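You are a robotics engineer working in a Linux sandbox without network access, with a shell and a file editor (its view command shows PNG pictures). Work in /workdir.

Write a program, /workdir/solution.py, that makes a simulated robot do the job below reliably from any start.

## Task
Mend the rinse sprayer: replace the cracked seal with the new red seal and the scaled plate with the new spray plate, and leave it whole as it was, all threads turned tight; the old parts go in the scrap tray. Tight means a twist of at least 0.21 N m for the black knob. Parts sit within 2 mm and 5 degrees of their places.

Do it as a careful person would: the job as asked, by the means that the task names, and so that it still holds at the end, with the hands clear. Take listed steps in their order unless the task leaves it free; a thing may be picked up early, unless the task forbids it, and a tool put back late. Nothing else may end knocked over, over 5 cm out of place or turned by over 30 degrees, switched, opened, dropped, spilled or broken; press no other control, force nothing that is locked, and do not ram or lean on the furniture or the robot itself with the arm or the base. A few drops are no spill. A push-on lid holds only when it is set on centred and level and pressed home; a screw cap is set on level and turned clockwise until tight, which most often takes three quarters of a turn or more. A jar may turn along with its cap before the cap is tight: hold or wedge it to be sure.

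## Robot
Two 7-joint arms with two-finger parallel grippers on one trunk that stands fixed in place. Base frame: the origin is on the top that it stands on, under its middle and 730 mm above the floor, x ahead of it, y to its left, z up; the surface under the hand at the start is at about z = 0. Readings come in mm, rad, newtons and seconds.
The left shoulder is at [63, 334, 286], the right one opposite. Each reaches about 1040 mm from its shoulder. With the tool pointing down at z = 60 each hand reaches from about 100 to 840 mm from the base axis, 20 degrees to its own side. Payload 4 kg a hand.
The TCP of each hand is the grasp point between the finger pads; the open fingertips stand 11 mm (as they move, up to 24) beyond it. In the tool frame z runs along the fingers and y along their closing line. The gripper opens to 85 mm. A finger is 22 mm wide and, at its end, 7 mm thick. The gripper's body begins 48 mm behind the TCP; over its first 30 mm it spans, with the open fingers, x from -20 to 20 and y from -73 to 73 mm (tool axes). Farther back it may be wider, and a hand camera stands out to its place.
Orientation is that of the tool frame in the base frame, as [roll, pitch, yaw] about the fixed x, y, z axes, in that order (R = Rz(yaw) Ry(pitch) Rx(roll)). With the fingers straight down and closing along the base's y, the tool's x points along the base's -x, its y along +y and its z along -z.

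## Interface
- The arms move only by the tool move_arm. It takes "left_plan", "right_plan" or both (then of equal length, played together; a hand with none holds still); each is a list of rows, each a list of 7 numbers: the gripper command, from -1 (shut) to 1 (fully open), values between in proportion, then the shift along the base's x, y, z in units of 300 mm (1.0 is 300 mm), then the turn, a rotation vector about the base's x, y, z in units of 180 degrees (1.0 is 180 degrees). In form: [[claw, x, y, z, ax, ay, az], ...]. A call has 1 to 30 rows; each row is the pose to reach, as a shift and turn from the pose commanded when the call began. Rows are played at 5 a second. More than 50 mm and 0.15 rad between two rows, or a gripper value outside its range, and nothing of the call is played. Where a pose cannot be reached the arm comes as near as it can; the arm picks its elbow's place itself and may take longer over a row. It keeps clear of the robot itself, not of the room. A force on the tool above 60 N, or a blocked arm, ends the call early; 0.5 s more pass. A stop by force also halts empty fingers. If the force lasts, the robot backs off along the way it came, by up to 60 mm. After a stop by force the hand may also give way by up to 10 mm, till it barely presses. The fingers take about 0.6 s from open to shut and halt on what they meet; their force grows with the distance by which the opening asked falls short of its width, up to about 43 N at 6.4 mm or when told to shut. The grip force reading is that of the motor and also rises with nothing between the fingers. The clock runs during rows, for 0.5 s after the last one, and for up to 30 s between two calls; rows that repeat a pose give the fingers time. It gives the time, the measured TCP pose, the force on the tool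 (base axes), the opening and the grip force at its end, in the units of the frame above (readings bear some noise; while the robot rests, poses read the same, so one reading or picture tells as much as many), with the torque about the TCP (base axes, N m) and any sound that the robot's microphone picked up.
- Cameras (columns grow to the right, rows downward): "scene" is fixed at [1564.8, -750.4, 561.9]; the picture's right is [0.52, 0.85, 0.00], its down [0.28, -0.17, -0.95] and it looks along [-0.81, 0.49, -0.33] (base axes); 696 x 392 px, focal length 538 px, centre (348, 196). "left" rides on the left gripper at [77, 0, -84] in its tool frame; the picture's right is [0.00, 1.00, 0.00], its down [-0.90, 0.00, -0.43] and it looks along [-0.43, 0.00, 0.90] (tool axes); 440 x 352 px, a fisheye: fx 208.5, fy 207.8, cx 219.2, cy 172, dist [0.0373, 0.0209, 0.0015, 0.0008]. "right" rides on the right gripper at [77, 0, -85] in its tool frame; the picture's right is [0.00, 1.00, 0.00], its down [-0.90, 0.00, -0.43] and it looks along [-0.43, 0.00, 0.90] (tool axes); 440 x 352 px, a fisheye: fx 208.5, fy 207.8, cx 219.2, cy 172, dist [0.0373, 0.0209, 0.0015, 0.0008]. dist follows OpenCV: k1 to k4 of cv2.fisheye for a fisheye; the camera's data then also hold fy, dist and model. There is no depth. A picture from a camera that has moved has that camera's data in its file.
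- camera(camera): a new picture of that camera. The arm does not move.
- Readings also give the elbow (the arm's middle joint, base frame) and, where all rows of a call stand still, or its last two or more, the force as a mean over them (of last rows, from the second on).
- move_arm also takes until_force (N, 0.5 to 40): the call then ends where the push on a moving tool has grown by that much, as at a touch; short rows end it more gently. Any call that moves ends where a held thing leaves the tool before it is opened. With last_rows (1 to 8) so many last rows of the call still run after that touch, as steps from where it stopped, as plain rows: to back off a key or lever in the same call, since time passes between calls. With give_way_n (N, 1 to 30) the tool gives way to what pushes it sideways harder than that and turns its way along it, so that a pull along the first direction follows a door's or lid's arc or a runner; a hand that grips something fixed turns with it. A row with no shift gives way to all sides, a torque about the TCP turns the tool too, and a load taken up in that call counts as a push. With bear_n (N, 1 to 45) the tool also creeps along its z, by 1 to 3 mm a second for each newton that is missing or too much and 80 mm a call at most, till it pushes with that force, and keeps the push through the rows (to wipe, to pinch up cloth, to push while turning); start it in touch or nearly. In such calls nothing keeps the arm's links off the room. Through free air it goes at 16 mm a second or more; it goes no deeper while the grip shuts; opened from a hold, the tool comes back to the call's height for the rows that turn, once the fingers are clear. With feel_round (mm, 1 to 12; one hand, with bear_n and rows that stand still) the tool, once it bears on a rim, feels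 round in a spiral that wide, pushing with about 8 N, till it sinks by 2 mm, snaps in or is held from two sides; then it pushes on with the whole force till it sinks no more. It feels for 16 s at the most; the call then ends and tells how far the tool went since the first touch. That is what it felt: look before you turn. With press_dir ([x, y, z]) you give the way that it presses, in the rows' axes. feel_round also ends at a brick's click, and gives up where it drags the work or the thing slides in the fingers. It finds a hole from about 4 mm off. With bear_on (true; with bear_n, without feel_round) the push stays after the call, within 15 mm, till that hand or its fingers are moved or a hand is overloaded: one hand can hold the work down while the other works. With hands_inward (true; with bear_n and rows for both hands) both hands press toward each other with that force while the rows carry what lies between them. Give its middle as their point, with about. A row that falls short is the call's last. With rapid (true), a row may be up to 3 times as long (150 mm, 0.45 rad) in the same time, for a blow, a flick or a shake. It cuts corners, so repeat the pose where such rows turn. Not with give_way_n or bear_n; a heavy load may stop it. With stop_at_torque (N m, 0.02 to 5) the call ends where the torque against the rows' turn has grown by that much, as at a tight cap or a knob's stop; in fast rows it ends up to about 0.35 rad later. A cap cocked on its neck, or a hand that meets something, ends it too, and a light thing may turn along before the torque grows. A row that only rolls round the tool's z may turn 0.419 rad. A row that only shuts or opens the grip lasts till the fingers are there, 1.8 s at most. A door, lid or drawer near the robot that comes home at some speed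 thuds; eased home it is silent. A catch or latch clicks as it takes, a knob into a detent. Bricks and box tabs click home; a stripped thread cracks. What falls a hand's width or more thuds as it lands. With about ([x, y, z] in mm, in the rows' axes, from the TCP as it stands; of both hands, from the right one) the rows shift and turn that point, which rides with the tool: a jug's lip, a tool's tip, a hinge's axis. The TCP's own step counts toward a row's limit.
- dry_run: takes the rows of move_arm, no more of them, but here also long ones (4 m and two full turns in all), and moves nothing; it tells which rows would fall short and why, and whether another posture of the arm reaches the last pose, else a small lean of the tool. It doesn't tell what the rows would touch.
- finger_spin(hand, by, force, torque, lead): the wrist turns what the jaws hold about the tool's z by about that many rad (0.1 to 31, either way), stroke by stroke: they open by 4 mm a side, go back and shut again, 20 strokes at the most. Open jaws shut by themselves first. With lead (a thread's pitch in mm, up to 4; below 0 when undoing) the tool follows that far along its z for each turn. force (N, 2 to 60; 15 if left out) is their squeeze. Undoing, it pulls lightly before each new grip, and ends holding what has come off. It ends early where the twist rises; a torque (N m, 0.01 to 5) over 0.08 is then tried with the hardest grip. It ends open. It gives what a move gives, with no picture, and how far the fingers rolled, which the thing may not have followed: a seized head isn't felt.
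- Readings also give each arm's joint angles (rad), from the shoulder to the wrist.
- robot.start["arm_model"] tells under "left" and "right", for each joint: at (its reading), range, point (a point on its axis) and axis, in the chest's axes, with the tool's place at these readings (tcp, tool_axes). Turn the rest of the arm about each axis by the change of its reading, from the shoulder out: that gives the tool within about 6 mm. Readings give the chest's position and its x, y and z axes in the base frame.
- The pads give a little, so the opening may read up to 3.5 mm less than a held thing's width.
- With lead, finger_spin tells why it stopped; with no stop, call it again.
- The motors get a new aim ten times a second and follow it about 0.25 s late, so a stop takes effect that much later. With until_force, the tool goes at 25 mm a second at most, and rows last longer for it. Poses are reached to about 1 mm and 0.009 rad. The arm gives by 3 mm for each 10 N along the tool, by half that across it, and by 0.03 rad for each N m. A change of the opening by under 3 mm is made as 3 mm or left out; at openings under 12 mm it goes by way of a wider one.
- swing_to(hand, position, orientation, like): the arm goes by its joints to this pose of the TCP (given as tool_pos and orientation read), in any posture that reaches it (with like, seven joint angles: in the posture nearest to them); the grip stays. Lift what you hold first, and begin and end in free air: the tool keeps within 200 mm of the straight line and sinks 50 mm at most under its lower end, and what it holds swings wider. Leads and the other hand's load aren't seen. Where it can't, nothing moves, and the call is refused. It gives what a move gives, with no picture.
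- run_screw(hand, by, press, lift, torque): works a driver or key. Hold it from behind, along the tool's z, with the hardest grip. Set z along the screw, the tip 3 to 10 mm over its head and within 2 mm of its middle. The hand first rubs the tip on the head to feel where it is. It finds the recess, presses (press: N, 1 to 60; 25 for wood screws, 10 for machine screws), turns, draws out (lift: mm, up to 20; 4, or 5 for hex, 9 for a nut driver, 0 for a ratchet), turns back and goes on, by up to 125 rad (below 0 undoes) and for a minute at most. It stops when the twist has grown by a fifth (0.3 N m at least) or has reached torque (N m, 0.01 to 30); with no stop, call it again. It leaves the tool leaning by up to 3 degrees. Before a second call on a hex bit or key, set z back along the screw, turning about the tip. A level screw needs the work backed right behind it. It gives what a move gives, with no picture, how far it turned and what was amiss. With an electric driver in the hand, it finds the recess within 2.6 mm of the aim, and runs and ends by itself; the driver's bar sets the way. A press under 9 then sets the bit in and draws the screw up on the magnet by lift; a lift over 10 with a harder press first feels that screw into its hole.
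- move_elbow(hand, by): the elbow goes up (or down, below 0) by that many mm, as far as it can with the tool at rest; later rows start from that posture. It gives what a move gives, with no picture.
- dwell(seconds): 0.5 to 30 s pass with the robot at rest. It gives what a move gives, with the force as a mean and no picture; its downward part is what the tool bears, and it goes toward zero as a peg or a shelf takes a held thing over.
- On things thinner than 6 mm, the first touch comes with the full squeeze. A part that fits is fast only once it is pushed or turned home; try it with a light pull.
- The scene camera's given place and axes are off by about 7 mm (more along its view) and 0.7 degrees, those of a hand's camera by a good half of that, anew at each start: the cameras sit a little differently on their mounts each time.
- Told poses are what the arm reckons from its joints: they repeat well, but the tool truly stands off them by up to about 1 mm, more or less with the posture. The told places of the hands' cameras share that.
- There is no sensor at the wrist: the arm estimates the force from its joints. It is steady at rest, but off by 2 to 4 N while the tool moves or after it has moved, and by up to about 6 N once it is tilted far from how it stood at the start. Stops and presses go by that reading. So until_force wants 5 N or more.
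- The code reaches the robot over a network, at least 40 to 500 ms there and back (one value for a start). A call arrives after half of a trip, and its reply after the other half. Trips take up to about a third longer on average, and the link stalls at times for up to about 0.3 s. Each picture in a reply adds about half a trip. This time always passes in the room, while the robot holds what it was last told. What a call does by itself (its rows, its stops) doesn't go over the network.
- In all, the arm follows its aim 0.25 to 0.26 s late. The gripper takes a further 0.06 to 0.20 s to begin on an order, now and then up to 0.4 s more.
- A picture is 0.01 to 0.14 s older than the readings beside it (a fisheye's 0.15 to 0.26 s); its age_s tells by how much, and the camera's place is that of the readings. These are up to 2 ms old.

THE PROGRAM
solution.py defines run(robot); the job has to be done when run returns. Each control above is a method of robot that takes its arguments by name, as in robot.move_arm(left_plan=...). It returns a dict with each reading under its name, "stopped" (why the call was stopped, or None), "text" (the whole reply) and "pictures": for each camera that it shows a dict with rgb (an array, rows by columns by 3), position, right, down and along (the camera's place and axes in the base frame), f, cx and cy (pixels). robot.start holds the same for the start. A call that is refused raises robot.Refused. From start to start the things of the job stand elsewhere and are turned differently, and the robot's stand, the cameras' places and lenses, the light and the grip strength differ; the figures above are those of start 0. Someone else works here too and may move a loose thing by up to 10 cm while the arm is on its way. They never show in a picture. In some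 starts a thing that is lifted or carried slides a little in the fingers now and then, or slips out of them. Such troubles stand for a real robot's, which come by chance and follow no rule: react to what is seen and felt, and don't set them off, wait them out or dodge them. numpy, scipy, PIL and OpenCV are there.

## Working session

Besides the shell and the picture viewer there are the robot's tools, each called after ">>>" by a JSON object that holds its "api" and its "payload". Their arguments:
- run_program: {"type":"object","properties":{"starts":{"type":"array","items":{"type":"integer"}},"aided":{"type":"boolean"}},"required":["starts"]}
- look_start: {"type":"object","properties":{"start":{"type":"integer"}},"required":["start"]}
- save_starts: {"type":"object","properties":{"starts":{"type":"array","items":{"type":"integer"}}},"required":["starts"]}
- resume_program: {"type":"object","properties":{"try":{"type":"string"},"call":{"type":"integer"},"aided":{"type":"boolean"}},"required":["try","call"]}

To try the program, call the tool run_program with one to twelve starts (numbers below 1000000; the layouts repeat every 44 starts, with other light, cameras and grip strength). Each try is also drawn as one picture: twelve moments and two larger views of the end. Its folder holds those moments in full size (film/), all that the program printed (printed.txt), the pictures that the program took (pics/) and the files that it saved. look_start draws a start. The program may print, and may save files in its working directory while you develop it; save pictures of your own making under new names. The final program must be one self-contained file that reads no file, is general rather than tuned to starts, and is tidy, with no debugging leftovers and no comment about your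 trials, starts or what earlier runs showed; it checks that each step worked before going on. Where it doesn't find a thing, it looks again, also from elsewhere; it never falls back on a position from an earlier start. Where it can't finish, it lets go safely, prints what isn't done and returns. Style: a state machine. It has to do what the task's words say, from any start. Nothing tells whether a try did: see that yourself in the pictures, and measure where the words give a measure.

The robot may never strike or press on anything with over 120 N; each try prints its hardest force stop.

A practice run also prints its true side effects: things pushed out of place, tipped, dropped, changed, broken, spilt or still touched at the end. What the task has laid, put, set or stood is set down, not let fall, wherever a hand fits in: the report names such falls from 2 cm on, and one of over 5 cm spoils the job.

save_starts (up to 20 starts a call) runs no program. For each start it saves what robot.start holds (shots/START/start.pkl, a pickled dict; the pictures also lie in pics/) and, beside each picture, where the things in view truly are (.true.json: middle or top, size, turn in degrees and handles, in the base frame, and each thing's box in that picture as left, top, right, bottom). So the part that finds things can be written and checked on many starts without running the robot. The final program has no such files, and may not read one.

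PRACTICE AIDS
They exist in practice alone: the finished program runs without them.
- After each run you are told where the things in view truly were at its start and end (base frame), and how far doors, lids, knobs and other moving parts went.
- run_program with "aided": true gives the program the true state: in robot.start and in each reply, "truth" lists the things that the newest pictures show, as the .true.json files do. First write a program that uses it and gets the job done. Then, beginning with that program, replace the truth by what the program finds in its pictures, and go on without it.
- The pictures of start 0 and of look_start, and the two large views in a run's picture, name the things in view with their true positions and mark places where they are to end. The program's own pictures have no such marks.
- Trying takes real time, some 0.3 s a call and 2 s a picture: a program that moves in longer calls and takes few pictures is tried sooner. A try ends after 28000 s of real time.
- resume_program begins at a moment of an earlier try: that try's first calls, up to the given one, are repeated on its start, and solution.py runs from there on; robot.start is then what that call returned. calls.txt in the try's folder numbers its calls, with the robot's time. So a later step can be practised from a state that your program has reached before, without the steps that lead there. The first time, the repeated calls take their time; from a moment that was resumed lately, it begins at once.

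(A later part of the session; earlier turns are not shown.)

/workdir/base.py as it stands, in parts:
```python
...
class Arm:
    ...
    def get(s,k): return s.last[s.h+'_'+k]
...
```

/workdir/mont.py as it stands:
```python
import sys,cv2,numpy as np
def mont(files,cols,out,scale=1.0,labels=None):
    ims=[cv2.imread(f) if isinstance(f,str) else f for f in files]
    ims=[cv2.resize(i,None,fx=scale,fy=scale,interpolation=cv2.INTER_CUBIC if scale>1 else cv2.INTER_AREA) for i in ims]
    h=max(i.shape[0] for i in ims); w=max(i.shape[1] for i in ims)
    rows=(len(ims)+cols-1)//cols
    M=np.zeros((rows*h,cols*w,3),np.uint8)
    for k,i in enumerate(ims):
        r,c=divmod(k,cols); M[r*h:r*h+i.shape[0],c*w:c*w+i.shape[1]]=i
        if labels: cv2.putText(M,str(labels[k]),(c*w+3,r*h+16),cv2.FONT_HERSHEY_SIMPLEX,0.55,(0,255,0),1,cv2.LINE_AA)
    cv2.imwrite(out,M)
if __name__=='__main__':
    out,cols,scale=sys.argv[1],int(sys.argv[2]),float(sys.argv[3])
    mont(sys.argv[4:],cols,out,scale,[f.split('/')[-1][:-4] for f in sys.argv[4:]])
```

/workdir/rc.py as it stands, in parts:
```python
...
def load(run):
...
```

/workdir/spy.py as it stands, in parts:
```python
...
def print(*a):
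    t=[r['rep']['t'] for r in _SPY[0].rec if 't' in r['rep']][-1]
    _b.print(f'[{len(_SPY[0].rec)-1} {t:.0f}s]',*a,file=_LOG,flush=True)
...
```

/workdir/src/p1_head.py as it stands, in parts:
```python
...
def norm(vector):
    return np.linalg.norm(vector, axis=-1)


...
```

```bash
cd /workdir; python3 - <<'E'
import pickle,numpy as np,json
from scipy.spatial.transform import Rotation as Rot
np.set_printoptions(precision=1,suppress=True,linewidth=200)
o=[]
for st in range(44):
    s=pickle.load(open(f'shots/{st}/start.pkl','rb'))
    o.append(f"{st}:"+' '.join(f"{h[0]}{np.array(s[h+'_joint angles'])[:3]}".replace(' ',',').replace(',,',',').replace('[,','[') for h in('left','right')))
print(' | '.join(o[:16]))
P=np.array([[pickle.load(open(f'shots/{st}/start.pkl','rb'))[h+'_tool_pos'] for h in('left','right')] for st in range(44)]); print(P.min(0),P.max(0))
# upper arm to leaflet top edge
for st in [45,48,49,50,52,54,56,58,64,69,73,77]:
    rec=pickle.load(open(f'runs/011_start{st}/rec.pkl','rb'))
    L=[t for r in rec[:6] for t in r['rep'].get('truth',[]) if t['name']=='sprayer leaflet'][0]
    a=np.radians(L['yaw']); u=np.array([np.cos(a),np.sin(a),0]); n=np.array([-u[1],u[0],0])
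    top=np.array([*L['centre'][:2],265])+np.linspace(-210,210,43)[:,None]*u+60*n
    best=(1e9,)
    for i,r in enumerate(rec):
        p=r['rep']
        if 'left_elbow' not in p: continue
        for h,y in(('left',330),('right',-330)):
            S=np.array([60,y,286]); E=np.array(p[h+'_elbow']); W=np.array(p[h+'_tool_pos'])-309.5*Rot.from_euler('xyz',p[h+'_orientation']).as_matrix()[:,2]
            for nm,(A,B) in dict(up=(S,E),fore=(E,W)).items():
                pts=A+np.linspace(0,1,30)[:,None]*(B-A); d=np.linalg.norm(pts[:,None]-top,axis=-1).min()
                if d<best[0]: best=(round(d),i,h,nm,E.round(),np.round(p[h+'_tool_pos']))
    print(st,L['size'],best)
E
```

```text
0:l[0.6,0.5,-0.1] r[1.6,-0.4,1.,] | 1:l[-0.,,0.2,0.5] r[0.6,0.5,-0.1] | 2:l[-0.4,0.4,-0.9] r[0.3,0.2,-0.5] | 3:l[-0.8,0.6,-1.6] r[0.6,0.4,0.9] | 4:l[2.2,-0.6,1.5] r[1.9,-0.6,1.2] | 5:l[0.3,0.,-0.2] r[-0.,,0.3,-0.7] | 6:l[2.,-0.6,1.1] r[0.9,0.4,0.,] | 7:l[0.5,0.2,-0.3] r[-0.6,0.3,-1.2] | 8:l[-0.4,0.4,-1.1] r[-0.3,0.3,-1.,] | 9:l[-0.9,0.7,-2.,] r[0.4,0.4,-0.3] | 10:l[2.,-0.5,1.4] r[0.6,0.5,-0.1] | 11:l[0.3,0.2,-0.4] r[0.1,0.1,-0.4] | 12:l[0.6,0.4,1.1] r[0.4,0.2,-0.3] | 13:l[0.5,0.3,1.1] r[0.8,0.3,0.,] | 14:l[1.7,-0.4,1.1] r[0.7,0.2,-0.,] | 15:l[0.6,0.5,-0.,] r[1.6,-0.4,1.,]
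[[ 209.4   31.3  322.8]
 [ 325.6 -377.4  297. ]] [[537.3 635.4 427. ]
 [499.   20.8 422.9]]
45 [420.0, 193.0, 265.0] (291, 0, 'right', 'up', array([ 166., -238.,  683.]), array([376., -17., 297.]))
48 [420.0, 193.0, 265.0] (61, 127, 'left', 'up', array([443., 206., 408.]), array([725.,  80.,  32.]))
49 [420.0, 193.0, 265.0] (65, 94, 'left', 'up', array([316.,  25., 420.]), array([ 484., -247.,   35.]))
50 [420.0, 193.0, 265.0] (278, 0, 'right', 'up', array([ 172., -223.,  677.]), array([376.,   6., 297.]))
52 [420.0, 193.0, 265.0] (49, 112, 'left', 'up', array([300.,  15., 428.]), array([ 507., -253.,   38.]))
54 [420.0, 193.0, 265.0] (288, 0, 'right', 'up', array([ 149., -253.,  690.]), array([375., -34., 389.]))
56 [420.0, 193.0, 265.0] (60, 113, 'left', 'up', array([327.,  37., 426.]), array([ 506., -223.,   37.]))
58 [420.0, 193.0, 265.0] (264, 126, 'left', 'fore', array([455., 378., 422.]), array([406.,  78.,  32.]))
64 [420.0, 193.0, 265.0] (63, 113, 'left', 'up', array([287.,   3., 423.]), array([ 514., -286.,   39.]))
69 [420.0, 193.0, 265.0] (68, 113, 'left', 'up', array([297.,  12., 426.]), array([ 509., -272.,   37.]))
73 [420.0, 193.0, 265.0] (82, 55, 'left', 'up', array([359., 165., 532.]), array([452., -76.,  43.]))
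77 [420.0, 193.0, 265.0] (265, 15, 'right', 'fore', array([313., -33., 443.]), array([ 609., -131.,  174.]))
```

```bash
cd /workdir; python3 - <<'E'
import pickle,sys,numpy as np
from scipy.spatial.transform import Rotation as Rot
np.set_printoptions(precision=2,suppress=True,linewidth=200)
for s,h in [('011_start58','left'),('011_start77','right')]:
    rec=pickle.load(open(f'runs/{s}/rec.pkl','rb'))
    get=lambda rep:(np.array(rep[h+'_tool_pos']),Rot.from_euler('xyz',rep[h+'_orientation']))
    p,R=get(rec[0]['rep']); n=0; base=set(rec[14]['rep'])
    for i,r in enumerate(rec):
        if h+'_plan' not in r['kw']: continue
        row=np.array(r['kw'][h+'_plan'][-1]); p=p+row[1:4]*300; R=Rot.from_rotvec(row[4:]*np.pi)*R
        m,Rm=get(r['rep'])
        if r['rep']['stopped'] or 'bear_n' in r['kw']: p,R=m,Rm; continue
        e=np.r_[m-p,(Rm*R.inv()).as_rotvec()]
        if (np.abs(e[:3]).max()>2.5 or np.abs(e[3:]).max()>0.03) and n<7:
            n+=1; print(s,i,e,m,np.array(r['rep'][h+'_joint angles']),{k:str(v)[:150] for k,v in r['rep'].items() if k not in base})
print([k for k in base if not k.startswith(('left_','right_'))])
E
grep -n "" runs/011_start58/calls.txt | sed -n '6,8p' | cut -c1-300
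```

```text
011_start58 94 [ 0.9   0.69  4.65 -0.   -0.01 -0.  ] [850.8 174.4  40.5] [ 3.05 -1.48  1.74  0.64  1.5   1.22 -0.36] {}
011_start58 138 [-0.1 -0.2  3.7 -0.  -0.   0. ] [655.4 187.7 136.3] [ 2.88 -1.24  1.7   1.12  1.22  1.6  -0.6 ] {}
011_start58 139 [-0.1 -0.3  3.7  0.   0.   0. ] [655.4 187.6 136.3] [ 2.88 -1.24  1.7   1.11  1.22  1.6  -0.6 ] {}
011_start58 162 [ 0.6   0.   11.9  -0.   -0.01  0.01] [656.3 188.1 143.1] [ 2.88 -1.19  1.78  1.1   1.14  1.56 -0.57] {}
011_start58 163 [ 0.5   0.1  11.8  -0.   -0.01  0.01] [656.2 188.2 143. ] [ 2.88 -1.19  1.77  1.1   1.14  1.56 -0.57] {}
011_start58 183 [-0.29  0.17  2.5  -0.   -0.01 -0.  ] [656.1 187.9 159.4] [ 2.88 -1.19  1.73  1.08  1.16  1.61 -0.57] {}
011_start58 203 [-0.68  3.87  0.04 -0.01 -0.   -0.06] [657.7 121.9 205.9] [ 3.06 -1.16  1.71  0.88  1.17  1.72 -2.07] {'left hand out of reach, approached as far as the arm can': 'row 30 (row 30: joint 1 at its end (1 is at the shoulder); short by 3.0 mm and 0.052 rad)'}
011_start77 67 [ 1.79  0.14  5.2   0.    0.   -0.  ] [ 610.2 -130.9  210.4] [0.35 0.73 0.   1.1  0.   1.31 0.  ] {}
011_start77 130 [ -3.57  -0.   -31.    -0.    -0.01  -0.01] [ 767.8 -308.7  176.1] [ 0.03  1.28  0.1   0.04 -0.1   1.82  0.  ] {'right hand out of reach, approached as far as the arm can': 'row 4 (row 4: joint 4 at its end (1 is at the shoulder); short by 31.0 mm and 0.0 rad)'}
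011_start77 131 [ -3.48  -0.56 -31.1    0.    -0.01  -0.  ] [ 537.7 -157.8  204.9] [ 0.35  0.55  0.01  1.44 -0.01  1.15  0.02] {}
011_start77 133 [ -3.28  -0.56 -31.3   -0.    -0.01  -0.01] [ 610.2 -131.   188.8] [ 0.36  0.75  0.02  1.13 -0.01  1.26  0.01] {}
011_start77 135 [ -2.68  -0.46 -30.8   -0.    -0.01  -0.01] [ 610.8 -130.9  159.3] [ 0.36  0.78  0.02  1.18 -0.01  1.19  0.01] {}
['truth', 'stopped', 't', 'pictures', "right joints allow a turn about the tool's z of", 'chest position', 'chest axes']
6:6 14.9 s camera
7:7 18.2 s move_arm
8:8 18.7 s camera
```

```bash
cd /workdir && ls -la . src | cut -c1-150 | head -70 && cat src/p1_head.py
```

```text
.:
total 148
drwxr-xr-x  9 agent agent 4096 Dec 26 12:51 .
drwxr-xr-x 22 root  root  4096 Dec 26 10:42 ..
drwxr-xr-x  2 agent agent 4096 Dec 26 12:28 __pycache__
-rw-r--r--  1 agent agent  427 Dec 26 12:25 an1.py
-rw-r--r--  1 agent agent  742 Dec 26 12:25 an2.py
-rw-r--r--  1 agent agent 1245 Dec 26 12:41 an3.py
-rw-r--r--  1 agent agent  925 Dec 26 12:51 an4.py
-rw-r--r--  1 agent agent 3385 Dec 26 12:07 base.py
-rw-r--r--  1 agent agent 7115 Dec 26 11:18 exp1.py
-rw-r--r--  1 agent agent  910 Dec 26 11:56 exp2.py
-rw-r--r--  1 agent agent 6351 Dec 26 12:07 exp3.py
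-rw-r--r--  1 agent agent 4494 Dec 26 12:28 exp4.py
-rw-r--r--  1 agent agent  880 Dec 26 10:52 lay.py
-rwxr-xr-x  1 agent agent  228 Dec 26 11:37 lg.sh
-rwxr-xr-x  1 agent agent  358 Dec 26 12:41 lg2.sh
-rw-r--r--  1 agent agent  825 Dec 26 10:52 mont.py
-rw-r--r--  1 agent agent 1082 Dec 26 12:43 mounts.pkl
drwxr-xr-x  2 agent agent 4096 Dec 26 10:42 pics
-rw-r--r--  1 agent agent  605 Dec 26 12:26 rc.py
drwxr-xr-x 34 agent agent 4096 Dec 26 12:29 runs
-rw-r--r--  1 agent agent  182 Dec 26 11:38 sh.py
drwxr-xr-x 46 agent agent 4096 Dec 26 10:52 shots
-rw-r--r--  1 agent agent 8876 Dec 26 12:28 solution.py
-rw-r--r--  1 agent agent  997 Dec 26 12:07 spy.py
drwxr-xr-x  2 agent agent 4096 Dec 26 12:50 src
drwxr-xr-x  3 agent agent 4096 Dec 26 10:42 start0
-rw-r--r--  1 agent agent 1589 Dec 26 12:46 t_ax.py
-rw-r--r--  1 agent agent 1886 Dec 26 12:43 t_cal.py
-rw-r--r--  1 agent agent  903 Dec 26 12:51 t_find.py
-rw-r--r--  1 agent agent 1846 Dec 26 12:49 t_y.py
drwxr-xr-x  2 agent agent 4096 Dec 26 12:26 v
-rw-r--r--  1 agent agent 1086 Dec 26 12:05 vis0.py

src:
total 32
drwxr-xr-x 2 agent agent  4096 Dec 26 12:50 .
drwxr-xr-x 9 agent agent  4096 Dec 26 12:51 ..
-rw-r--r-- 1 agent agent  2871 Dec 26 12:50 p1_head.py
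-rw-r--r-- 1 agent agent 11290 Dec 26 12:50 p2_view.py
-rw-r--r-- 1 agent agent  4644 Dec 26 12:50 p3_bench.py
"""Mends the rinse sprayer.

The knob is unscrewed, the guard ring, the scaled plate and the cracked seal are lifted off the stud,
the old parts are set in the scrap tray, and the new seal, the new plate, the ring and the knob go on
again. Everything is found in pictures just before it is touched, and every step is checked by
picture, grip or touch. Lengths are in mm and angles in rad, in the base frame.
"""
from dataclasses import dataclass

import cv2
import numpy as np
from scipy.optimize import least_squares
from scipy.spatial.transform import Rotation

BOARD_SIZE, BOARD_TOP = (920, 350), 8
TRAY_SIZE, TRAY_FLOOR, TRAY_RIM = (170, 130), 12, 33
FOOT_SIZE, FOOT_TOP = (150, 120), 22
STUD_TOP = 161


def unit(angle):
    return np.stack([np.cos(angle), np.sin(angle)], -1)


def bearing(vector):
    return float(np.arctan2(vector[1], vector[0]))


def wrap(angle, period=2 * np.pi):
    return (angle + period / 2) % period - period / 2


def norm(vector):
    return np.linalg.norm(vector, axis=-1)


def at_height(xy, z):
    xy = np.asarray(xy, float)
    return np.concatenate([xy, np.broadcast_to(z, xy.shape[:-1])[..., None]], -1)


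@dataclass
class Box:
    """A rectangle that lies level."""
    centre: np.ndarray
    yaw: float
    size: tuple

    @property
    def axes(self):
        return unit(np.array([self.yaw, self.yaw + np.pi / 2]))

    def local(self, xy):
        return (xy - self.centre) @ self.axes.T

    def world(self, xy):
        return self.centre + np.asarray(xy) @ self.axes

    def outside(self, xy):
        """Distance from the outline, negative within it."""
        over = np.abs(self.local(xy)) - np.array(self.size) / 2
        return norm(np.maximum(over, 0)) + np.minimum(over.max(-1), 0)


@dataclass(frozen=True)
class Part:
    """A round part, and how the fingers take it."""
    name: str
    colour: str       # the map of a View on which it stands out
    radius: float
    bore: float       # radius of what shows through it
    height: float
    seat: float       # height of its underside on the sprayer
    tips: float       # height of the fingertips over its underside
    opening: float    # of the fingers as they come and go
    squeeze: float    # the opening asked to hold it
    width: tuple      # range of the opening read while it is held
    aside: float = 0  # of its middle from the TCP, along the closing line


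KNOB = Part("black knob", "plain", 13.3, 0, 25, 140, 10.5, 44, 0, (24, 31))
RING = Part("blue guard ring", "blue", 29.3, 23, 12, 135, 5.5, 17, 0, (5, 12), aside=24.6)
OLD_PLATE = Part("scaled plate", "plain", 26, 0, 12, 123, 2, 68, 0, (48, 55))
OLD_SEAL = Part("cracked seal", "plain", 26, 17, 10, 113, 1.5, 68, 30, (27, 55))
NEW_SEAL = Part("red seal", "red", 26, 17, 10, 113, 1.5, 68, 45, (40, 55))
NEW_PLATE = Part("spray plate", "plain", 26, 0, 12, 123, 2, 68, 0, (48, 55))
```

```bash
cd /workdir && cat src/p2_view.py
```

```text
# ---------------------------------------------------------------- seeing

class View:
    """A picture, its colour maps and its camera; mount is the correction of the camera's told pose."""

    def __init__(self, picture, mount=np.zeros(6)):
        self.picture = picture
        self.fisheye = picture.get("model") == "fisheye"
        left, _, right = np.linalg.svd([picture["right"], picture["down"], picture["along"]])
        self.told_axes = left @ right
        self.remount(mount)
        self.rgb = cv2.GaussianBlur(picture["rgb"].astype(np.float32), (0, 0), 0.6)
        r, g, b = cv2.split(self.rgb)
        self.yellow = (np.minimum(r, g) - b) / (np.maximum(r, g) + 8)
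        self.red = (r - np.maximum(g, b)) / (r + 12)
        self.blue = (b - r) / (np.maximum(b, r) + 12)
        self.plain = -self.yellow
        self.is_yellow, self.is_red, self.is_blue = (
            np.clip(0.5 + 8 * (image - level), 0, 1)
            for image, level in ((self.yellow, 0.31), (self.red, 0.36), (self.blue, 0.45)))
        self.is_plain = (1 - self.is_yellow) * (1 - self.is_red) * (1 - self.is_blue)
        rows, columns = np.indices(r.shape)
        self.free = np.ones_like(r)
        if self.fisheye:
            off_centre = np.abs(columns - picture["cx"])
            self.free[rows > np.interp(off_centre, [90, 200], [192, 250])] = 0
            self.free[np.hypot(off_centre, rows - picture["cy"]) > 232] = 0

    def remount(self, mount):
        self.place = self.picture["position"] + mount[:3] @ self.told_axes
        self.axes = Rotation.from_rotvec(mount[3:]).as_matrix() @ self.told_axes

    def _bend(self, angle):
        k1, k2, k3, k4 = self.picture["dist"]
        square = angle ** 2
        return angle * (1 + square * (k1 + square * (k2 + square * (k3 + square * k4))))

    def pixels(self, points):
        lens = self.picture
        seen = (points - self.place) @ self.axes.T
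        if self.fisheye:
            off_axis = norm(seen[..., :2]) + 1e-9
            scale = self._bend(np.arctan2(off_axis, seen[..., 2])) / off_axis
        else:
            scale = 1 / np.maximum(seen[..., 2], 1e-3)
        focal = [lens["f"], lens.get("fy", lens["f"])]
        return seen[..., :2] * scale[..., None] * focal + [lens["cx"], lens["cy"]]

    def on_level(self, pixels, z):
        """Where the rays of a hand camera's pixels meet the height z."""
        lens = self.picture
        flat = (pixels - [lens["cx"], lens["cy"]]) / [lens["f"], lens["fy"]]
        bent = norm(flat) + 1e-9
        table = np.linspace(0, 1.4, 300)
        angle = np.interp(bent, self._bend(table), table)
        rays = at_height(flat * (np.sin(angle) / bent)[..., None], np.cos(angle)) @ self.axes
        return self.place[:2] + rays[..., :2] * ((z - self.place[2]) / rays[..., 2])[..., None]

    def sample(self, image, points):
        """Values of an image at a two-dimensional array of points; zero outside the picture."""
        pixels = np.clip(self.pixels(points), -1e4, 1e4).astype(np.float32)
        return cv2.remap(image, pixels[..., 0], pixels[..., 1], cv2.INTER_LINEAR)

    def edges(self, image, points, normals, reach):
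        """Along each normal, the offset of the steepest fall of the image, and that fall."""
        offsets = np.linspace(-reach - 1.5, reach + 1.5, 49)
        line = points[:, None] + offsets[:, None] * at_height(normals, 0)[:, None]
        profile = self.sample(image, line)
        span = max(1, round(1.2 / (offsets[1] - offsets[0])))
        fall = profile[:, :-2 * span] - profile[:, 2 * span:]
        fall = norm(fall) if fall.ndim == 3 else fall
        offsets = offsets[span:-span]
        peak = offsets[fall.argmax(1)]
        crest = np.maximum(fall - 0.6 * fall.max(1, keepdims=True), 0) + 1e-9
        crest *= np.abs(offsets - peak[:, None]) < 2
        return crest @ offsets / crest.sum(1), fall.max(1)


@dataclass
class Outline:
    """A shape fitted to edges: its pose, the share of edges that agree, and their pixels."""
    centre: np.ndarray
    yaw: float
    growth: float
    support: float
    pixels: np.ndarray
    heights: np.ndarray


def fit_outline(view, image, shape, centre, yaw, reach, least_fall):
    """Moves a shape onto the edges of an image. shape(centre, yaw) gives its points and their normals."""
    pose = np.array([*centre, yaw, 0.0])
    for span in (reach, reach / 2, 2.5, 2):
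        points, normals = shape(pose[:2], pose[2])
        points[:, :2] += pose[3] * normals
        offsets, falls = view.edges(image, points, normals, max(span, 2))
        lever = points[:, :2] - pose[:2]
        turn = lever[:, 0] * normals[:, 1] - lever[:, 1] * normals[:, 0]
        slopes = np.column_stack([normals, turn, np.ones(len(points))])
        usable = falls > least_fall
        step = np.zeros(4)
        for scale in np.geomspace(max(span, 2), 0.5, 8):
            weights = usable / (1 + ((offsets - slopes @ step) / scale) ** 2) ** 2
            normal_matrix = slopes.T @ (slopes * weights[:, None]) + np.diag([0.05, 0.05, 1, 0.5])
            step = np.linalg.solve(normal_matrix, slopes.T @ (weights * offsets) - [0, 0, 0, 0.5 * pose[3]])
        pose += step
    pixel = norm(view.place - points.mean(0)) / view.picture["f"]
    agree = usable & (np.abs(offsets - slopes @ step) < max(0.5, 0.7 * pixel))
    found = points + at_height(offsets[:, None] * normals, 0)
    return Outline(pose[:2], pose[2], pose[3], agree.mean(), view.pixels(found[agree]), points[agree, 2])


def cylinder(view, radius, bottom, top):
    """The silhouette of an upright cylinder."""
    def shape(centre, yaw):
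        normals = unit(np.linspace(0, 2 * np.pi, 90, endpoint=False))
        rim = centre + radius * normals
        wall_shows = np.sum((view.place[:2] - rim) * normals, 1) > 0
        return at_height(rim, np.where(wall_shows, bottom, top)), normals
    return shape


def rectangle(size, z, corner):
    """The sides of a level rectangle, without its corners."""
    def shape(centre, yaw):
        box, points, normals = Box(centre, yaw, size), [], []
        for across in (0, 1):
            for side in (-1, 1):
                line = np.full((24, 2), side * size[across] / 2)
                line[:, 1 - across] = np.linspace(-1, 1, 24) * (size[1 - across] / 2 - corner)
                points.append(box.world(line))
                normals.append(np.tile(side * box.axes[across], (24, 1)))
        return at_height(np.vstack(points), z), np.vstack(normals)
    return shape



def grid(centre, half, step):
    """A square of places round a centre; x runs along the columns."""
    span = np.arange(-half, half + 1e-6, step)
    return np.stack(np.meshgrid(centre[0] + span, centre[1] + span), -1)


def mean_over(values, known, stencil):
    """At each place, the mean of the known values under a stencil, and the share that is known."""
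    stencil = (stencil / stencil.sum()).astype(np.float32)
    total, share = (cv2.filter2D(image.astype(np.float32), -1, stencil, borderType=cv2.BORDER_CONSTANT)
                    for image in (values * known, known))
    return total / np.maximum(share, 1e-3), share


def contrast(values, known, inner, outer):
    """How much higher the values are under one stencil than under another; zero where too little is known."""
    (within, share), (round_it, outer_share) = (mean_over(values, known, s) for s in (inner, outer))
    return (within - round_it) * np.clip(share / 0.5, 0, 1) * np.clip(outer_share / 0.3, 0, 1)


def best_box(places, values, known, size, allowed):
    """The rectangle of a given size that stands out most, and its contrast."""
    step = places[0, 1, 0] - places[0, 0, 0]
    stencil = grid((0, 0), step * np.ceil((np.hypot(*size) / 2 + 25) / step), step)
    best, best_score = None, 0
    for yaw in np.radians(np.arange(0, 180, 3)):
        gap = Box(np.zeros(2), yaw, size).outside(stencil)
        score = contrast(values, known, (gap < 0) & (gap > -30), (gap > 0) & (gap < 25)) * allowed
        if score.max() > best_score:
            best, best_score = Box(places.reshape(-1, 2)[score.argmax()], yaw, size), score.max()
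    return best, best_score


def best_disc(places, values, known, part, allowed):
    """The place where a part's disc or ring stands out most, and its contrast."""
    step = places[0, 1, 0] - places[0, 0, 0]
    radii = norm(grid((0, 0), step * np.ceil((part.radius + 14) / step), step))
    inner = (radii >= part.bore) & (radii < part.radius)
    score = contrast(values, known, inner, (radii > part.radius + 3) & (radii < part.radius + 13)) * allowed
    return places.reshape(-1, 2)[score.argmax()], score.max()


def fit_part(view, part, centre, bottom, reach=6):
    """The outline of a part that lies level with its underside at a given height."""
    top = bottom + part.height
    if part.colour != "plain":
        return fit_outline(view, getattr(view, part.colour), cylinder(view, part.radius, bottom, top),
                           centre, 0, reach, 0.08)
    face = cylinder(view, part.radius, top, top)
    return fit_outline(view, view.plain, face, centre, 0, reach, 0.06)


def spoke_yaw(view, centre, bottom):
    """The direction of the guard ring's spokes, up to quarter turns."""
    angles = np.radians(np.arange(360))
    places = centre + np.linspace(12, 18, 7)[:, None, None] * unit(angles)
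    blue = view.sample(view.blue, at_height(places, bottom + 4)).mean(0)
    folded = np.median(blue.reshape(4, 90), 0)
    nearby = np.abs(wrap(angles[:90, None] - angles[:90], np.pi / 2))
    peak = angles[((nearby < 0.13) @ folded).argmax()]
    offsets = wrap(angles[:90] - peak, np.pi / 2)
    weights = np.maximum(folded - (folded.max() + np.median(folded)) / 2, 0) * (np.abs(offsets) < 0.25)
    return peak + weights @ offsets / (weights.sum() + 1e-9)


def calibrate(views, foot):
    """The mount that makes views of the whole sprayer agree, and how well they then do, in pixels."""
    guess = np.array([0, 0, 0, 0, 0, 0, *foot.centre, foot.yaw, 0, 0], float)
    for reach in (14, 4):
        seen = []
        for view in views:
            view.remount(guess[:6])
            seen.append((view, fit_part(view, RING, guess[6:8], RING.seat, reach),
                         fit_outline(view, view.plain, rectangle(FOOT_SIZE, FOOT_TOP, 6),
                                     guess[6:8], guess[8], reach, 0.06)))

        def errors(x):
            parts = [x[:3] / 8, x[3:6] / 0.016]
            for view, ring, plate in seen:
                view.remount(x[:6])
                per_mm = view.picture["f"] / (view.place[2] - np.array([RING.seat + RING.height, FOOT_TOP]))
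                off_ring = norm(view.on_level(ring.pixels, ring.heights) - x[6:8]) - RING.radius
                off_foot = Box(x[6:8], x[8], FOOT_SIZE).outside(view.on_level(plate.pixels, plate.heights))
                parts += [off_ring * per_mm[0] - x[9], off_foot * per_mm[1] - x[10]]
            return np.concatenate(parts)

        fit = least_squares(errors, guess, loss="soft_l1", f_scale=0.4,
                            x_scale=[1, 1, 1, 0.01, 0.01, 0.01, 1, 1, 0.01, 1, 1])
        guess = fit.x
    support = min(min(ring.support, plate.support) for _, ring, plate in seen)
    return guess[:6], float(np.std(fit.fun)) if support > 0.3 else np.inf
```

```bash
cd /workdir && cat src/p3_bench.py; cat spy.py; cat rc.py
```

```text
class Bench:
    """What is known of the work place."""

    def __init__(self):
        self.board = self.tray = self.foot = None
        self.leaflet_side = 0
        self.lying = {}  # loose part: the middle of its underside

    def find_board(self, views):
        places = grid((500, 0), 720, 8)
        points = at_height(places, BOARD_TOP)
        seen = np.array([view.sample(view.free, points) for view in views])
        yellow = np.max([view.sample(view.is_yellow * view.free, points) for view in views], 0)
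        board, score = best_box(places, yellow, seen.max(0), BOARD_SIZE, 1)
        if score > 0.45:
            self.board = board
        return score > 0.45

    def fit_board(self, view):
        """Refines the board from an overview, and tells by the brightness beside it where the leaflet stands."""
        edge = fit_outline(view, view.yellow, rectangle(BOARD_SIZE, BOARD_TOP, 15),
                           self.board.centre, self.board.yaw, 30, 0.04)
        if edge.support > 0.3:
            self.board = Box(edge.centre, edge.yaw, BOARD_SIZE)

    def hidden(self, view, places, z):
        """Places at a height that the sprayer's body hides."""
        hidden = np.zeros(places.shape[:-1], bool)
        body = Box(self.foot.centre, self.foot.yaw, (64, 0))
        for level in np.arange(FOOT_TOP, min(STUD_TOP + 10, view.place[2]), 12):
            ray = places + (view.place[:2] - places) * (level - z) / (view.place[2] - z)
            hidden |= body.outside(ray) < 26 if level < 105 else norm(ray - body.centre) < 32
        return hidden

    def find_sprayer(self, view):
        """Finds the whole sprayer by its guard ring."""
        places = grid(self.board.centre, 480, 3)
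        points = at_height(places, RING.seat + RING.height)
        centre, score = best_disc(places, view.sample(view.is_blue, points), view.sample(view.free, points),
                                  RING, self.board.outside(places) < -30)
        return score > 0.3 and self.find_foot(view, centre, 25)

    def find_box(self, view, size, z, near, radius, other):
        places = grid(near, radius + 130, 5)
        points = at_height(places, z)
        known = view.sample(view.free, points) * (self.board.outside(places) < 0)
        allowed = (norm(places - near) < radius) & (self.board.outside(places) < -40)
        if other:
            allowed &= other.outside(places) > 40
        box, score = best_box(places, 1 - view.sample(view.is_yellow, points), known, size, allowed)
        return box if score > 0.55 else None

    def fit_box(self, view, box, z, corner):
        edge = fit_outline(view, view.plain, rectangle(box.size, z, corner), box.centre, box.yaw, 9, 0.06)
        good = edge.support > 0.45 and abs(edge.growth) < 3.5
        return Box(edge.centre, edge.yaw, box.size) if good else None

    def find_foot(self, view, near, radius):
        foot = self.find_box(view, FOOT_SIZE, FOOT_TOP, near, radius, self.tray)
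        foot = foot and self.fit_box(view, foot, FOOT_TOP, 6)
        if foot and self.foot:
            foot.yaw = self.foot.yaw + wrap(foot.yaw - self.foot.yaw, np.pi)
        self.foot = foot or self.foot
        return bool(foot)

    def find_tray(self, view, near, radius):
        tray = self.find_box(view, TRAY_SIZE, TRAY_RIM, near, radius, self.foot)
        tray = tray and self.fit_box(view, tray, TRAY_RIM, 16)
        self.tray = tray or self.tray
        return bool(tray)

    def spot(self, view, part, near, radius):
        """Where a loose part shows in a view, or None."""
        z = BOARD_TOP + part.height
        places = grid(near, radius + 45, 2)
        points = at_height(places, z)
        known = view.sample(view.free, points) * ~self.hidden(view, places, z)
        if part.colour == "plain":
            towards = view.place[:2] - places
            known *= self.board.outside(places - towards * part.height / (view.place[2] - z)) < -4
            known *= self.foot.outside(places) > 4
            known *= self.tray.outside(places) > 4
            known *= self.tray.outside(places + towards * (TRAY_RIM - z) / (view.place[2] - z)) > 4
            for other, place in self.lying.items():
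                if other is not part:
                    known *= norm(places - place[:2]) > other.radius + 6
        allowed = (norm(places - near) < radius) & (self.board.outside(places) < 5)
        values = view.sample(getattr(view, "is_" + part.colour), points)
        centre, score = best_disc(places, values, known, part, allowed)
        self.score = score
        return centre if score > (0.65 if part.colour == "plain" else 0.3) else None


# ---- development wrapper: records every call, picture and truth ----
import builtins as _b, pickle as _pk, time as _tm, traceback as _tb
_LOG=open('log.txt','w')
class _Spy:
    def __init__(s,r):
        s._r=r; s.Refused=r.Refused; s.rec=[]; s.start=s._note('start',{},r.start)
    def _note(s,name,kw,rep):
        s.rec.append(dict(name=name,kw={k:v for k,v in kw.items()},rep={k:v for k,v in rep.items() if k!='text'},tag=TAG[0]))
        return rep
    def __getattr__(s,n):
        f=getattr(s._r,n)
        return lambda **kw: s._note(n,kw,f(**kw))
TAG=['']; _SPY=[None]
def print(*a):
    t=[r['rep']['t'] for r in _SPY[0].rec if 't' in r['rep']][-1]
    _b.print(f'[{len(_SPY[0].rec)-1} {t:.0f}s]',*a,file=_LOG,flush=True)
_run=run
def run(robot):
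    _SPY[0]=sp=_Spy(robot)
    try: _run(sp)
    except Exception:
        print(_tb.format_exc()); raise
    finally:
        _pk.dump(sp.rec,open('rec.pkl','wb'))
        _b.print(open('log.txt').read().strip().split('\n')[-1][:200])
import pickle,numpy as np,cv2
from mont import mont
def load(run):
    rec=pickle.load(open(f'runs/{run}/rec.pkl','rb')); out=[]; T={}; st=None
    for i,r in enumerate(rec):
        rep=r['rep']
        for t in rep.get('truth') or []:
            if 'centre' in t: T[t['name']]=t
        if 'left_tool_pos' in rep: st={k:v for k,v in rep.items() if k not in('pictures','truth')}
        for c,p in (rep.get('pictures') or {}).items():
            out.append(dict(i=i,tag=r['tag'] or 'start',cam=c,pic=p,truth=dict(T),state=st))
    return out
def bgr(p): return np.ascontiguousarray(p['rgb'][:,:,::-1])
```

```bash
cd /workdir && cat base.py; cat exp4.py
```

```text
import numpy as np, cv2, pickle, time
from scipy.spatial.transform import Rotation as Rot
SHOULDER={'left':np.array([60.,330,286]),'right':np.array([60.,-330,286])}
def wrap(a): return (a+np.pi)%(2*np.pi)-np.pi
def frame(psi,lean=0.0):
    return (Rot.from_euler('z',psi)*Rot.from_euler('y',-lean)).as_matrix()@np.diag([1.,-1,-1])
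def tip(w): return float(np.interp(w,[0,28,50,58,85],[24,23.5,21,19.3,10.8]))
def unit(a): return np.array([np.cos(a),np.sin(a)])
class Arm:
    def __init__(s,robot,h):
        s.r=robot; s.h=h; s.last=robot.start; s.w=85.; s.shots=[]; s.truth={}; s.T0=time.time(); s.note(robot.start)
    def note(s,rep):
        if 'left_tool_pos' in rep: s.last=rep
        for t in rep.get('truth') or []:
            if 'centre' in t: s.truth[t['name']]=t
        for k in rep:
            if 'sound' in k or 'heard' in k: print('   SOUND',k,rep[k])
        return rep
    def get(s,k): return s.last[s.h+'_'+k]
    @property
    def p(s): return np.array(s.get('tool_pos'),float)
    @property
    def R(s): return Rot.from_euler('xyz',s.get('orientation')).as_matrix()
    def az(s,p): d=np.array(p[:2])-SHOULDER[s.h][:2]; return np.arctan2(d[1],d[0])
    @property
    def psi(s):
        R=s.R; a=np.arctan2(R[0,1],-R[1,1]); g=s.az(s.p)+(-1 if s.h=='left' else 1)*s.get('joint angles')[6]
        return g+wrap(a-g)
    @property
    def lean(s): return float(np.arcsin(s.R[2,0]))
    def log(s,tag):
        L=s.last; g=s.get
        print(f"{tag}: t={L['t']} p={g('tool_pos')} psi={s.psi:.3f} F={g('wrist_force')} Tz={g('wrist_torque')[2]} w={g('grip_width')} gf={g('gripper_force')} el={int(g('elbow')[2])} q7={g('joint angles')[6]:.2f} {(L['stopped'] or '')[:110]}")
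    def tr(s,*names): print('    ',[(n,s.truth[n]['centre'],s.truth[n]['yaw'],s.truth[n]['tilt']) for n in names],round(time.time()-s.T0))
    def play(s,rows,**kw):
        return s.note(s.r.move_arm(**{s.h+'_plan':[[float(v) for v in r] for r in rows]},**kw))
    def go(s,p,psi=None,lean=0.,w=None,step=45,hold=0,**kw):
        if w is not None: s.w=w
        p=np.array(p,float)
        while True:
            p0,R0,a0,l0=s.p,s.R,s.psi,s.lean
            a=a0 if psi is None else psi
            n=int(max(1,np.ceil(np.linalg.norm(p-p0)/step),np.ceil(np.hypot(a-a0,lean-l0)/0.135)))
            rows=[[s.w/42.5-1,*((p-p0)*k/n/300),*(Rot.from_matrix(frame(a0+(a-a0)*k/n,l0+(lean-l0)*k/n)@R0.T).as_rotvec()/np.pi)] for k in range(1,n+1)]
            rows+=[rows[-1]]*hold
            r=s.play(rows[:30],**kw)
            if n<=30 or r['stopped']: return r
    def shift(s,d=(0,0,0),w=None,step=45,hold=0,**kw):
        if w is not None: s.w=w
        d=np.array(d,float); n=int(min(30-hold,max(1,np.ceil(np.linalg.norm(d)/step))))
        rows=[[s.w/42.5-1,*(d*k/n/300),0,0,0] for k in range(1,n+1)]
        return s.play(rows+[rows[-1]]*hold,**kw)
    def roll(s,a,dz=0,step=0.41,**kw):
        n=int(np.ceil(abs(a)/step))
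        return s.play([[s.w/42.5-1,0,0,dz*k/n/300,0,0,a*k/n/np.pi] for k in range(1,n+1)],**kw)
    def shot(s,tag='',c=None):
        c=c or s.h
        TAG[0]=tag; rep=s.note(s.r.camera(camera=c))
        s.shots.append(dict(tag=tag,cam=c,hand=s.h,pic=rep['pictures'][c],truth=dict(s.truth),state={k:v for k,v in s.last.items() if k not in('pictures','text','truth')}))
        return rep
    def save(s,name='shots.pkl'): pickle.dump(s.shots,open(name,'wb'))
def run(robot):
    T={t['name']:t for t in robot.start['truth'] if 'centre' in t}
    c=np.array(T['rinse sprayer']['centre'][:2])
    h='left' if c[1]>-100 else 'right'; o='right' if h=='left' else 'left'
    a=Arm(robot,h)
    try: job(robot,a,h,o)
    finally: pass
def job(robot,a,h,o):
    b=Arm(robot,o); sg=1 if o=='left' else -1
    b.go([300,sg*430,400]); a.last=b.last
    def at(n): return np.array(a.truth[n]['centre'][:2])
    c=at('rinse sprayer'); az=a.az(c); HI=205
    a.go([*c,330],az); a.log('high'); a.shot('high'); a.shot('scene','scene')
    for dphi,off,z in []:
        a.go([*(c-off*unit(az+dphi)),z],az+dphi,hold=1); a.log('cal'); a.shot('cal')
    c=at('rinse sprayer')
    a.go([*c,195],az-2.3,w=40); a.go([*c,174],az-2.3,hold=2); a.log('on knob')
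    for i in range(12):
        a.shift(w=0); a.roll(4.6,1.25*4.6/6.283,step=0.23); a.log('roll')
        if i>=8:
            z0=a.p[2]
            r=a.shift([0,0,8],step=1,until_force=6); a.log('pull')
            if not r['stopped']: break
        a.shift(w=38); a.roll(-4.6,step=0.23)
    # parking places
    tray=a.truth.get('scrap tray') or [t for t in robot.start['truth'] if t['name']=='scrap tray'][0]
    tc=np.array((tray.get('centre') or tray['top'])[:2]); u=unit(np.radians(tray['yaw'])); v=np.array([-u[1],u[0]])
    bc=tc+300*u
    def spot(taken):
        best=None
        for x in np.arange(-420,421,10):
            for y in np.arange(-130,131,10):
                p=bc+x*u+y*v
                if np.linalg.norm(p-SHOULDER[h][:2])>660 or np.linalg.norm(p-SHOULDER[h][:2])<330: continue
                if np.linalg.norm(p-c)<150 or (abs((p-tc)@u)<140 and abs((p-tc)@v)<120): continue
                if min(np.linalg.norm(p-q) for q in taken)<105: continue
                s=np.linalg.norm(p-c)+0.3*abs(y)
                if best is None or s<best[0]: best=(s,p)
        return best[1]
    def heading(p):
        away=np.arctan2(*(p-c)[::-1]); z=a.az(p)
        if np.linalg.norm(p-c)>200: return z
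        cands=[z+d for d in np.linspace(-2.3,2.3,47)]
        return min(cands,key=lambda x:abs(wrap(x-away))+0.2*abs(x-z))
    def setdown(p,z,w,name,lean=0,psi=None):
        psi=heading(p) if psi is None else psi
        a.go([*p,HI],psi,lean) if not lean else a.go([*(p-80*unit(psi)),HI],psi,lean)
        a.go([*p,z+45],psi,lean); a.shot('held '+name); a.tr(name)
        a.go([*p,z+8],psi,lean,hold=1)
        a.shift([0,0,-14],step=1.2,until_force=6); a.log('set '+name+f' expect {z}')
        a.shift(w=w,hold=1); a.shift([0,0,25]); a.shot('set '+name); a.tr(name)
        a.go([*(p-(80 if lean else 0)*unit(psi)),HI],psi,lean)
    a.shift([0,0,30],step=8)
    taken=[at('red seal'),at('spray plate')]
    pk=spot(taken); taken.append(pk); pr=spot(taken)
    setdown(pk,174-140+8,44,'black knob')

    def side(psi): return np.array([-np.sin(psi),np.cos(psi)])
    OFF=24.6; R='blue guard ring'
    def take(p,zb,psi):
        q=p+OFF*side(psi)
        a.go([*q,zb+60],psi,w=17); a.go([*q,zb+6.5+24],psi,hold=2); a.log('at')
        a.shift(w=0,hold=2); a.log('grip'); a.tr(R,'rinse sprayer')
    for k,err in enumerate([(0,0),(1.0,0),(0,1.5),(-2,1)]):
        c=at('rinse sprayer')
        a.go([*(c-77*unit(az)),HI-15],az); a.shot('top'); c=at('rinse sprayer')
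        take(c,135,az); a.shot('gripped')
        a.shift([0,0,12],step=1.5,until_force=14); a.log('lift')
        a.shift([0,0,HI-a.p[2]],step=10); a.log('up'); a.shot('lifted'); a.tr(R,'rinse sprayer')
        psi=heading(pr)
        setdown(pr+OFF*side(psi),8+30.5,17,R,psi=psi)
        a.go([*(pr-30*unit(psi)),HI],psi); a.go([*(pr-30*unit(psi)),72],psi); a.shot('near'); p=at(R)
        take(p+(1.5*unit(psi) if k%2 else 0),8,psi); a.shift([0,0,30]); a.shot('held'); a.tr(R); a.log('held')
        a.go([*a.p[:2],HI],psi)
        c=at('rinse sprayer'); q=c+OFF*side(az)+np.array(err)
        a.go([*q,HI],az); a.go([*q,165+30.5],az,hold=2); a.shot('over'); a.tr(R,'rinse sprayer'); a.log('over')
        a.shift([0,0,-12],step=1,until_force=5); a.log('down'); a.shot('down'); a.tr(R)
        if a.last['stopped']:
            r=a.shift(hold=3,bear_n=6,feel_round=3); a.log('feel'); print({k:v for k,v in r.items() if 'went' in k}); a.shot('felt'); a.tr(R,'rinse sprayer')
        a.shift([0,0,max(-30,135+30.5-4-a.p[2])],step=1.5,until_force=6); a.log('seat'); a.tr(R)
        a.shift(w=17,hold=1); a.shift([0,0,HI-15-a.p[2]]); a.shot('done'); a.tr(R,'rinse sprayer')
        if abs(a.truth[R]['centre'][2]-141)>2: break
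```

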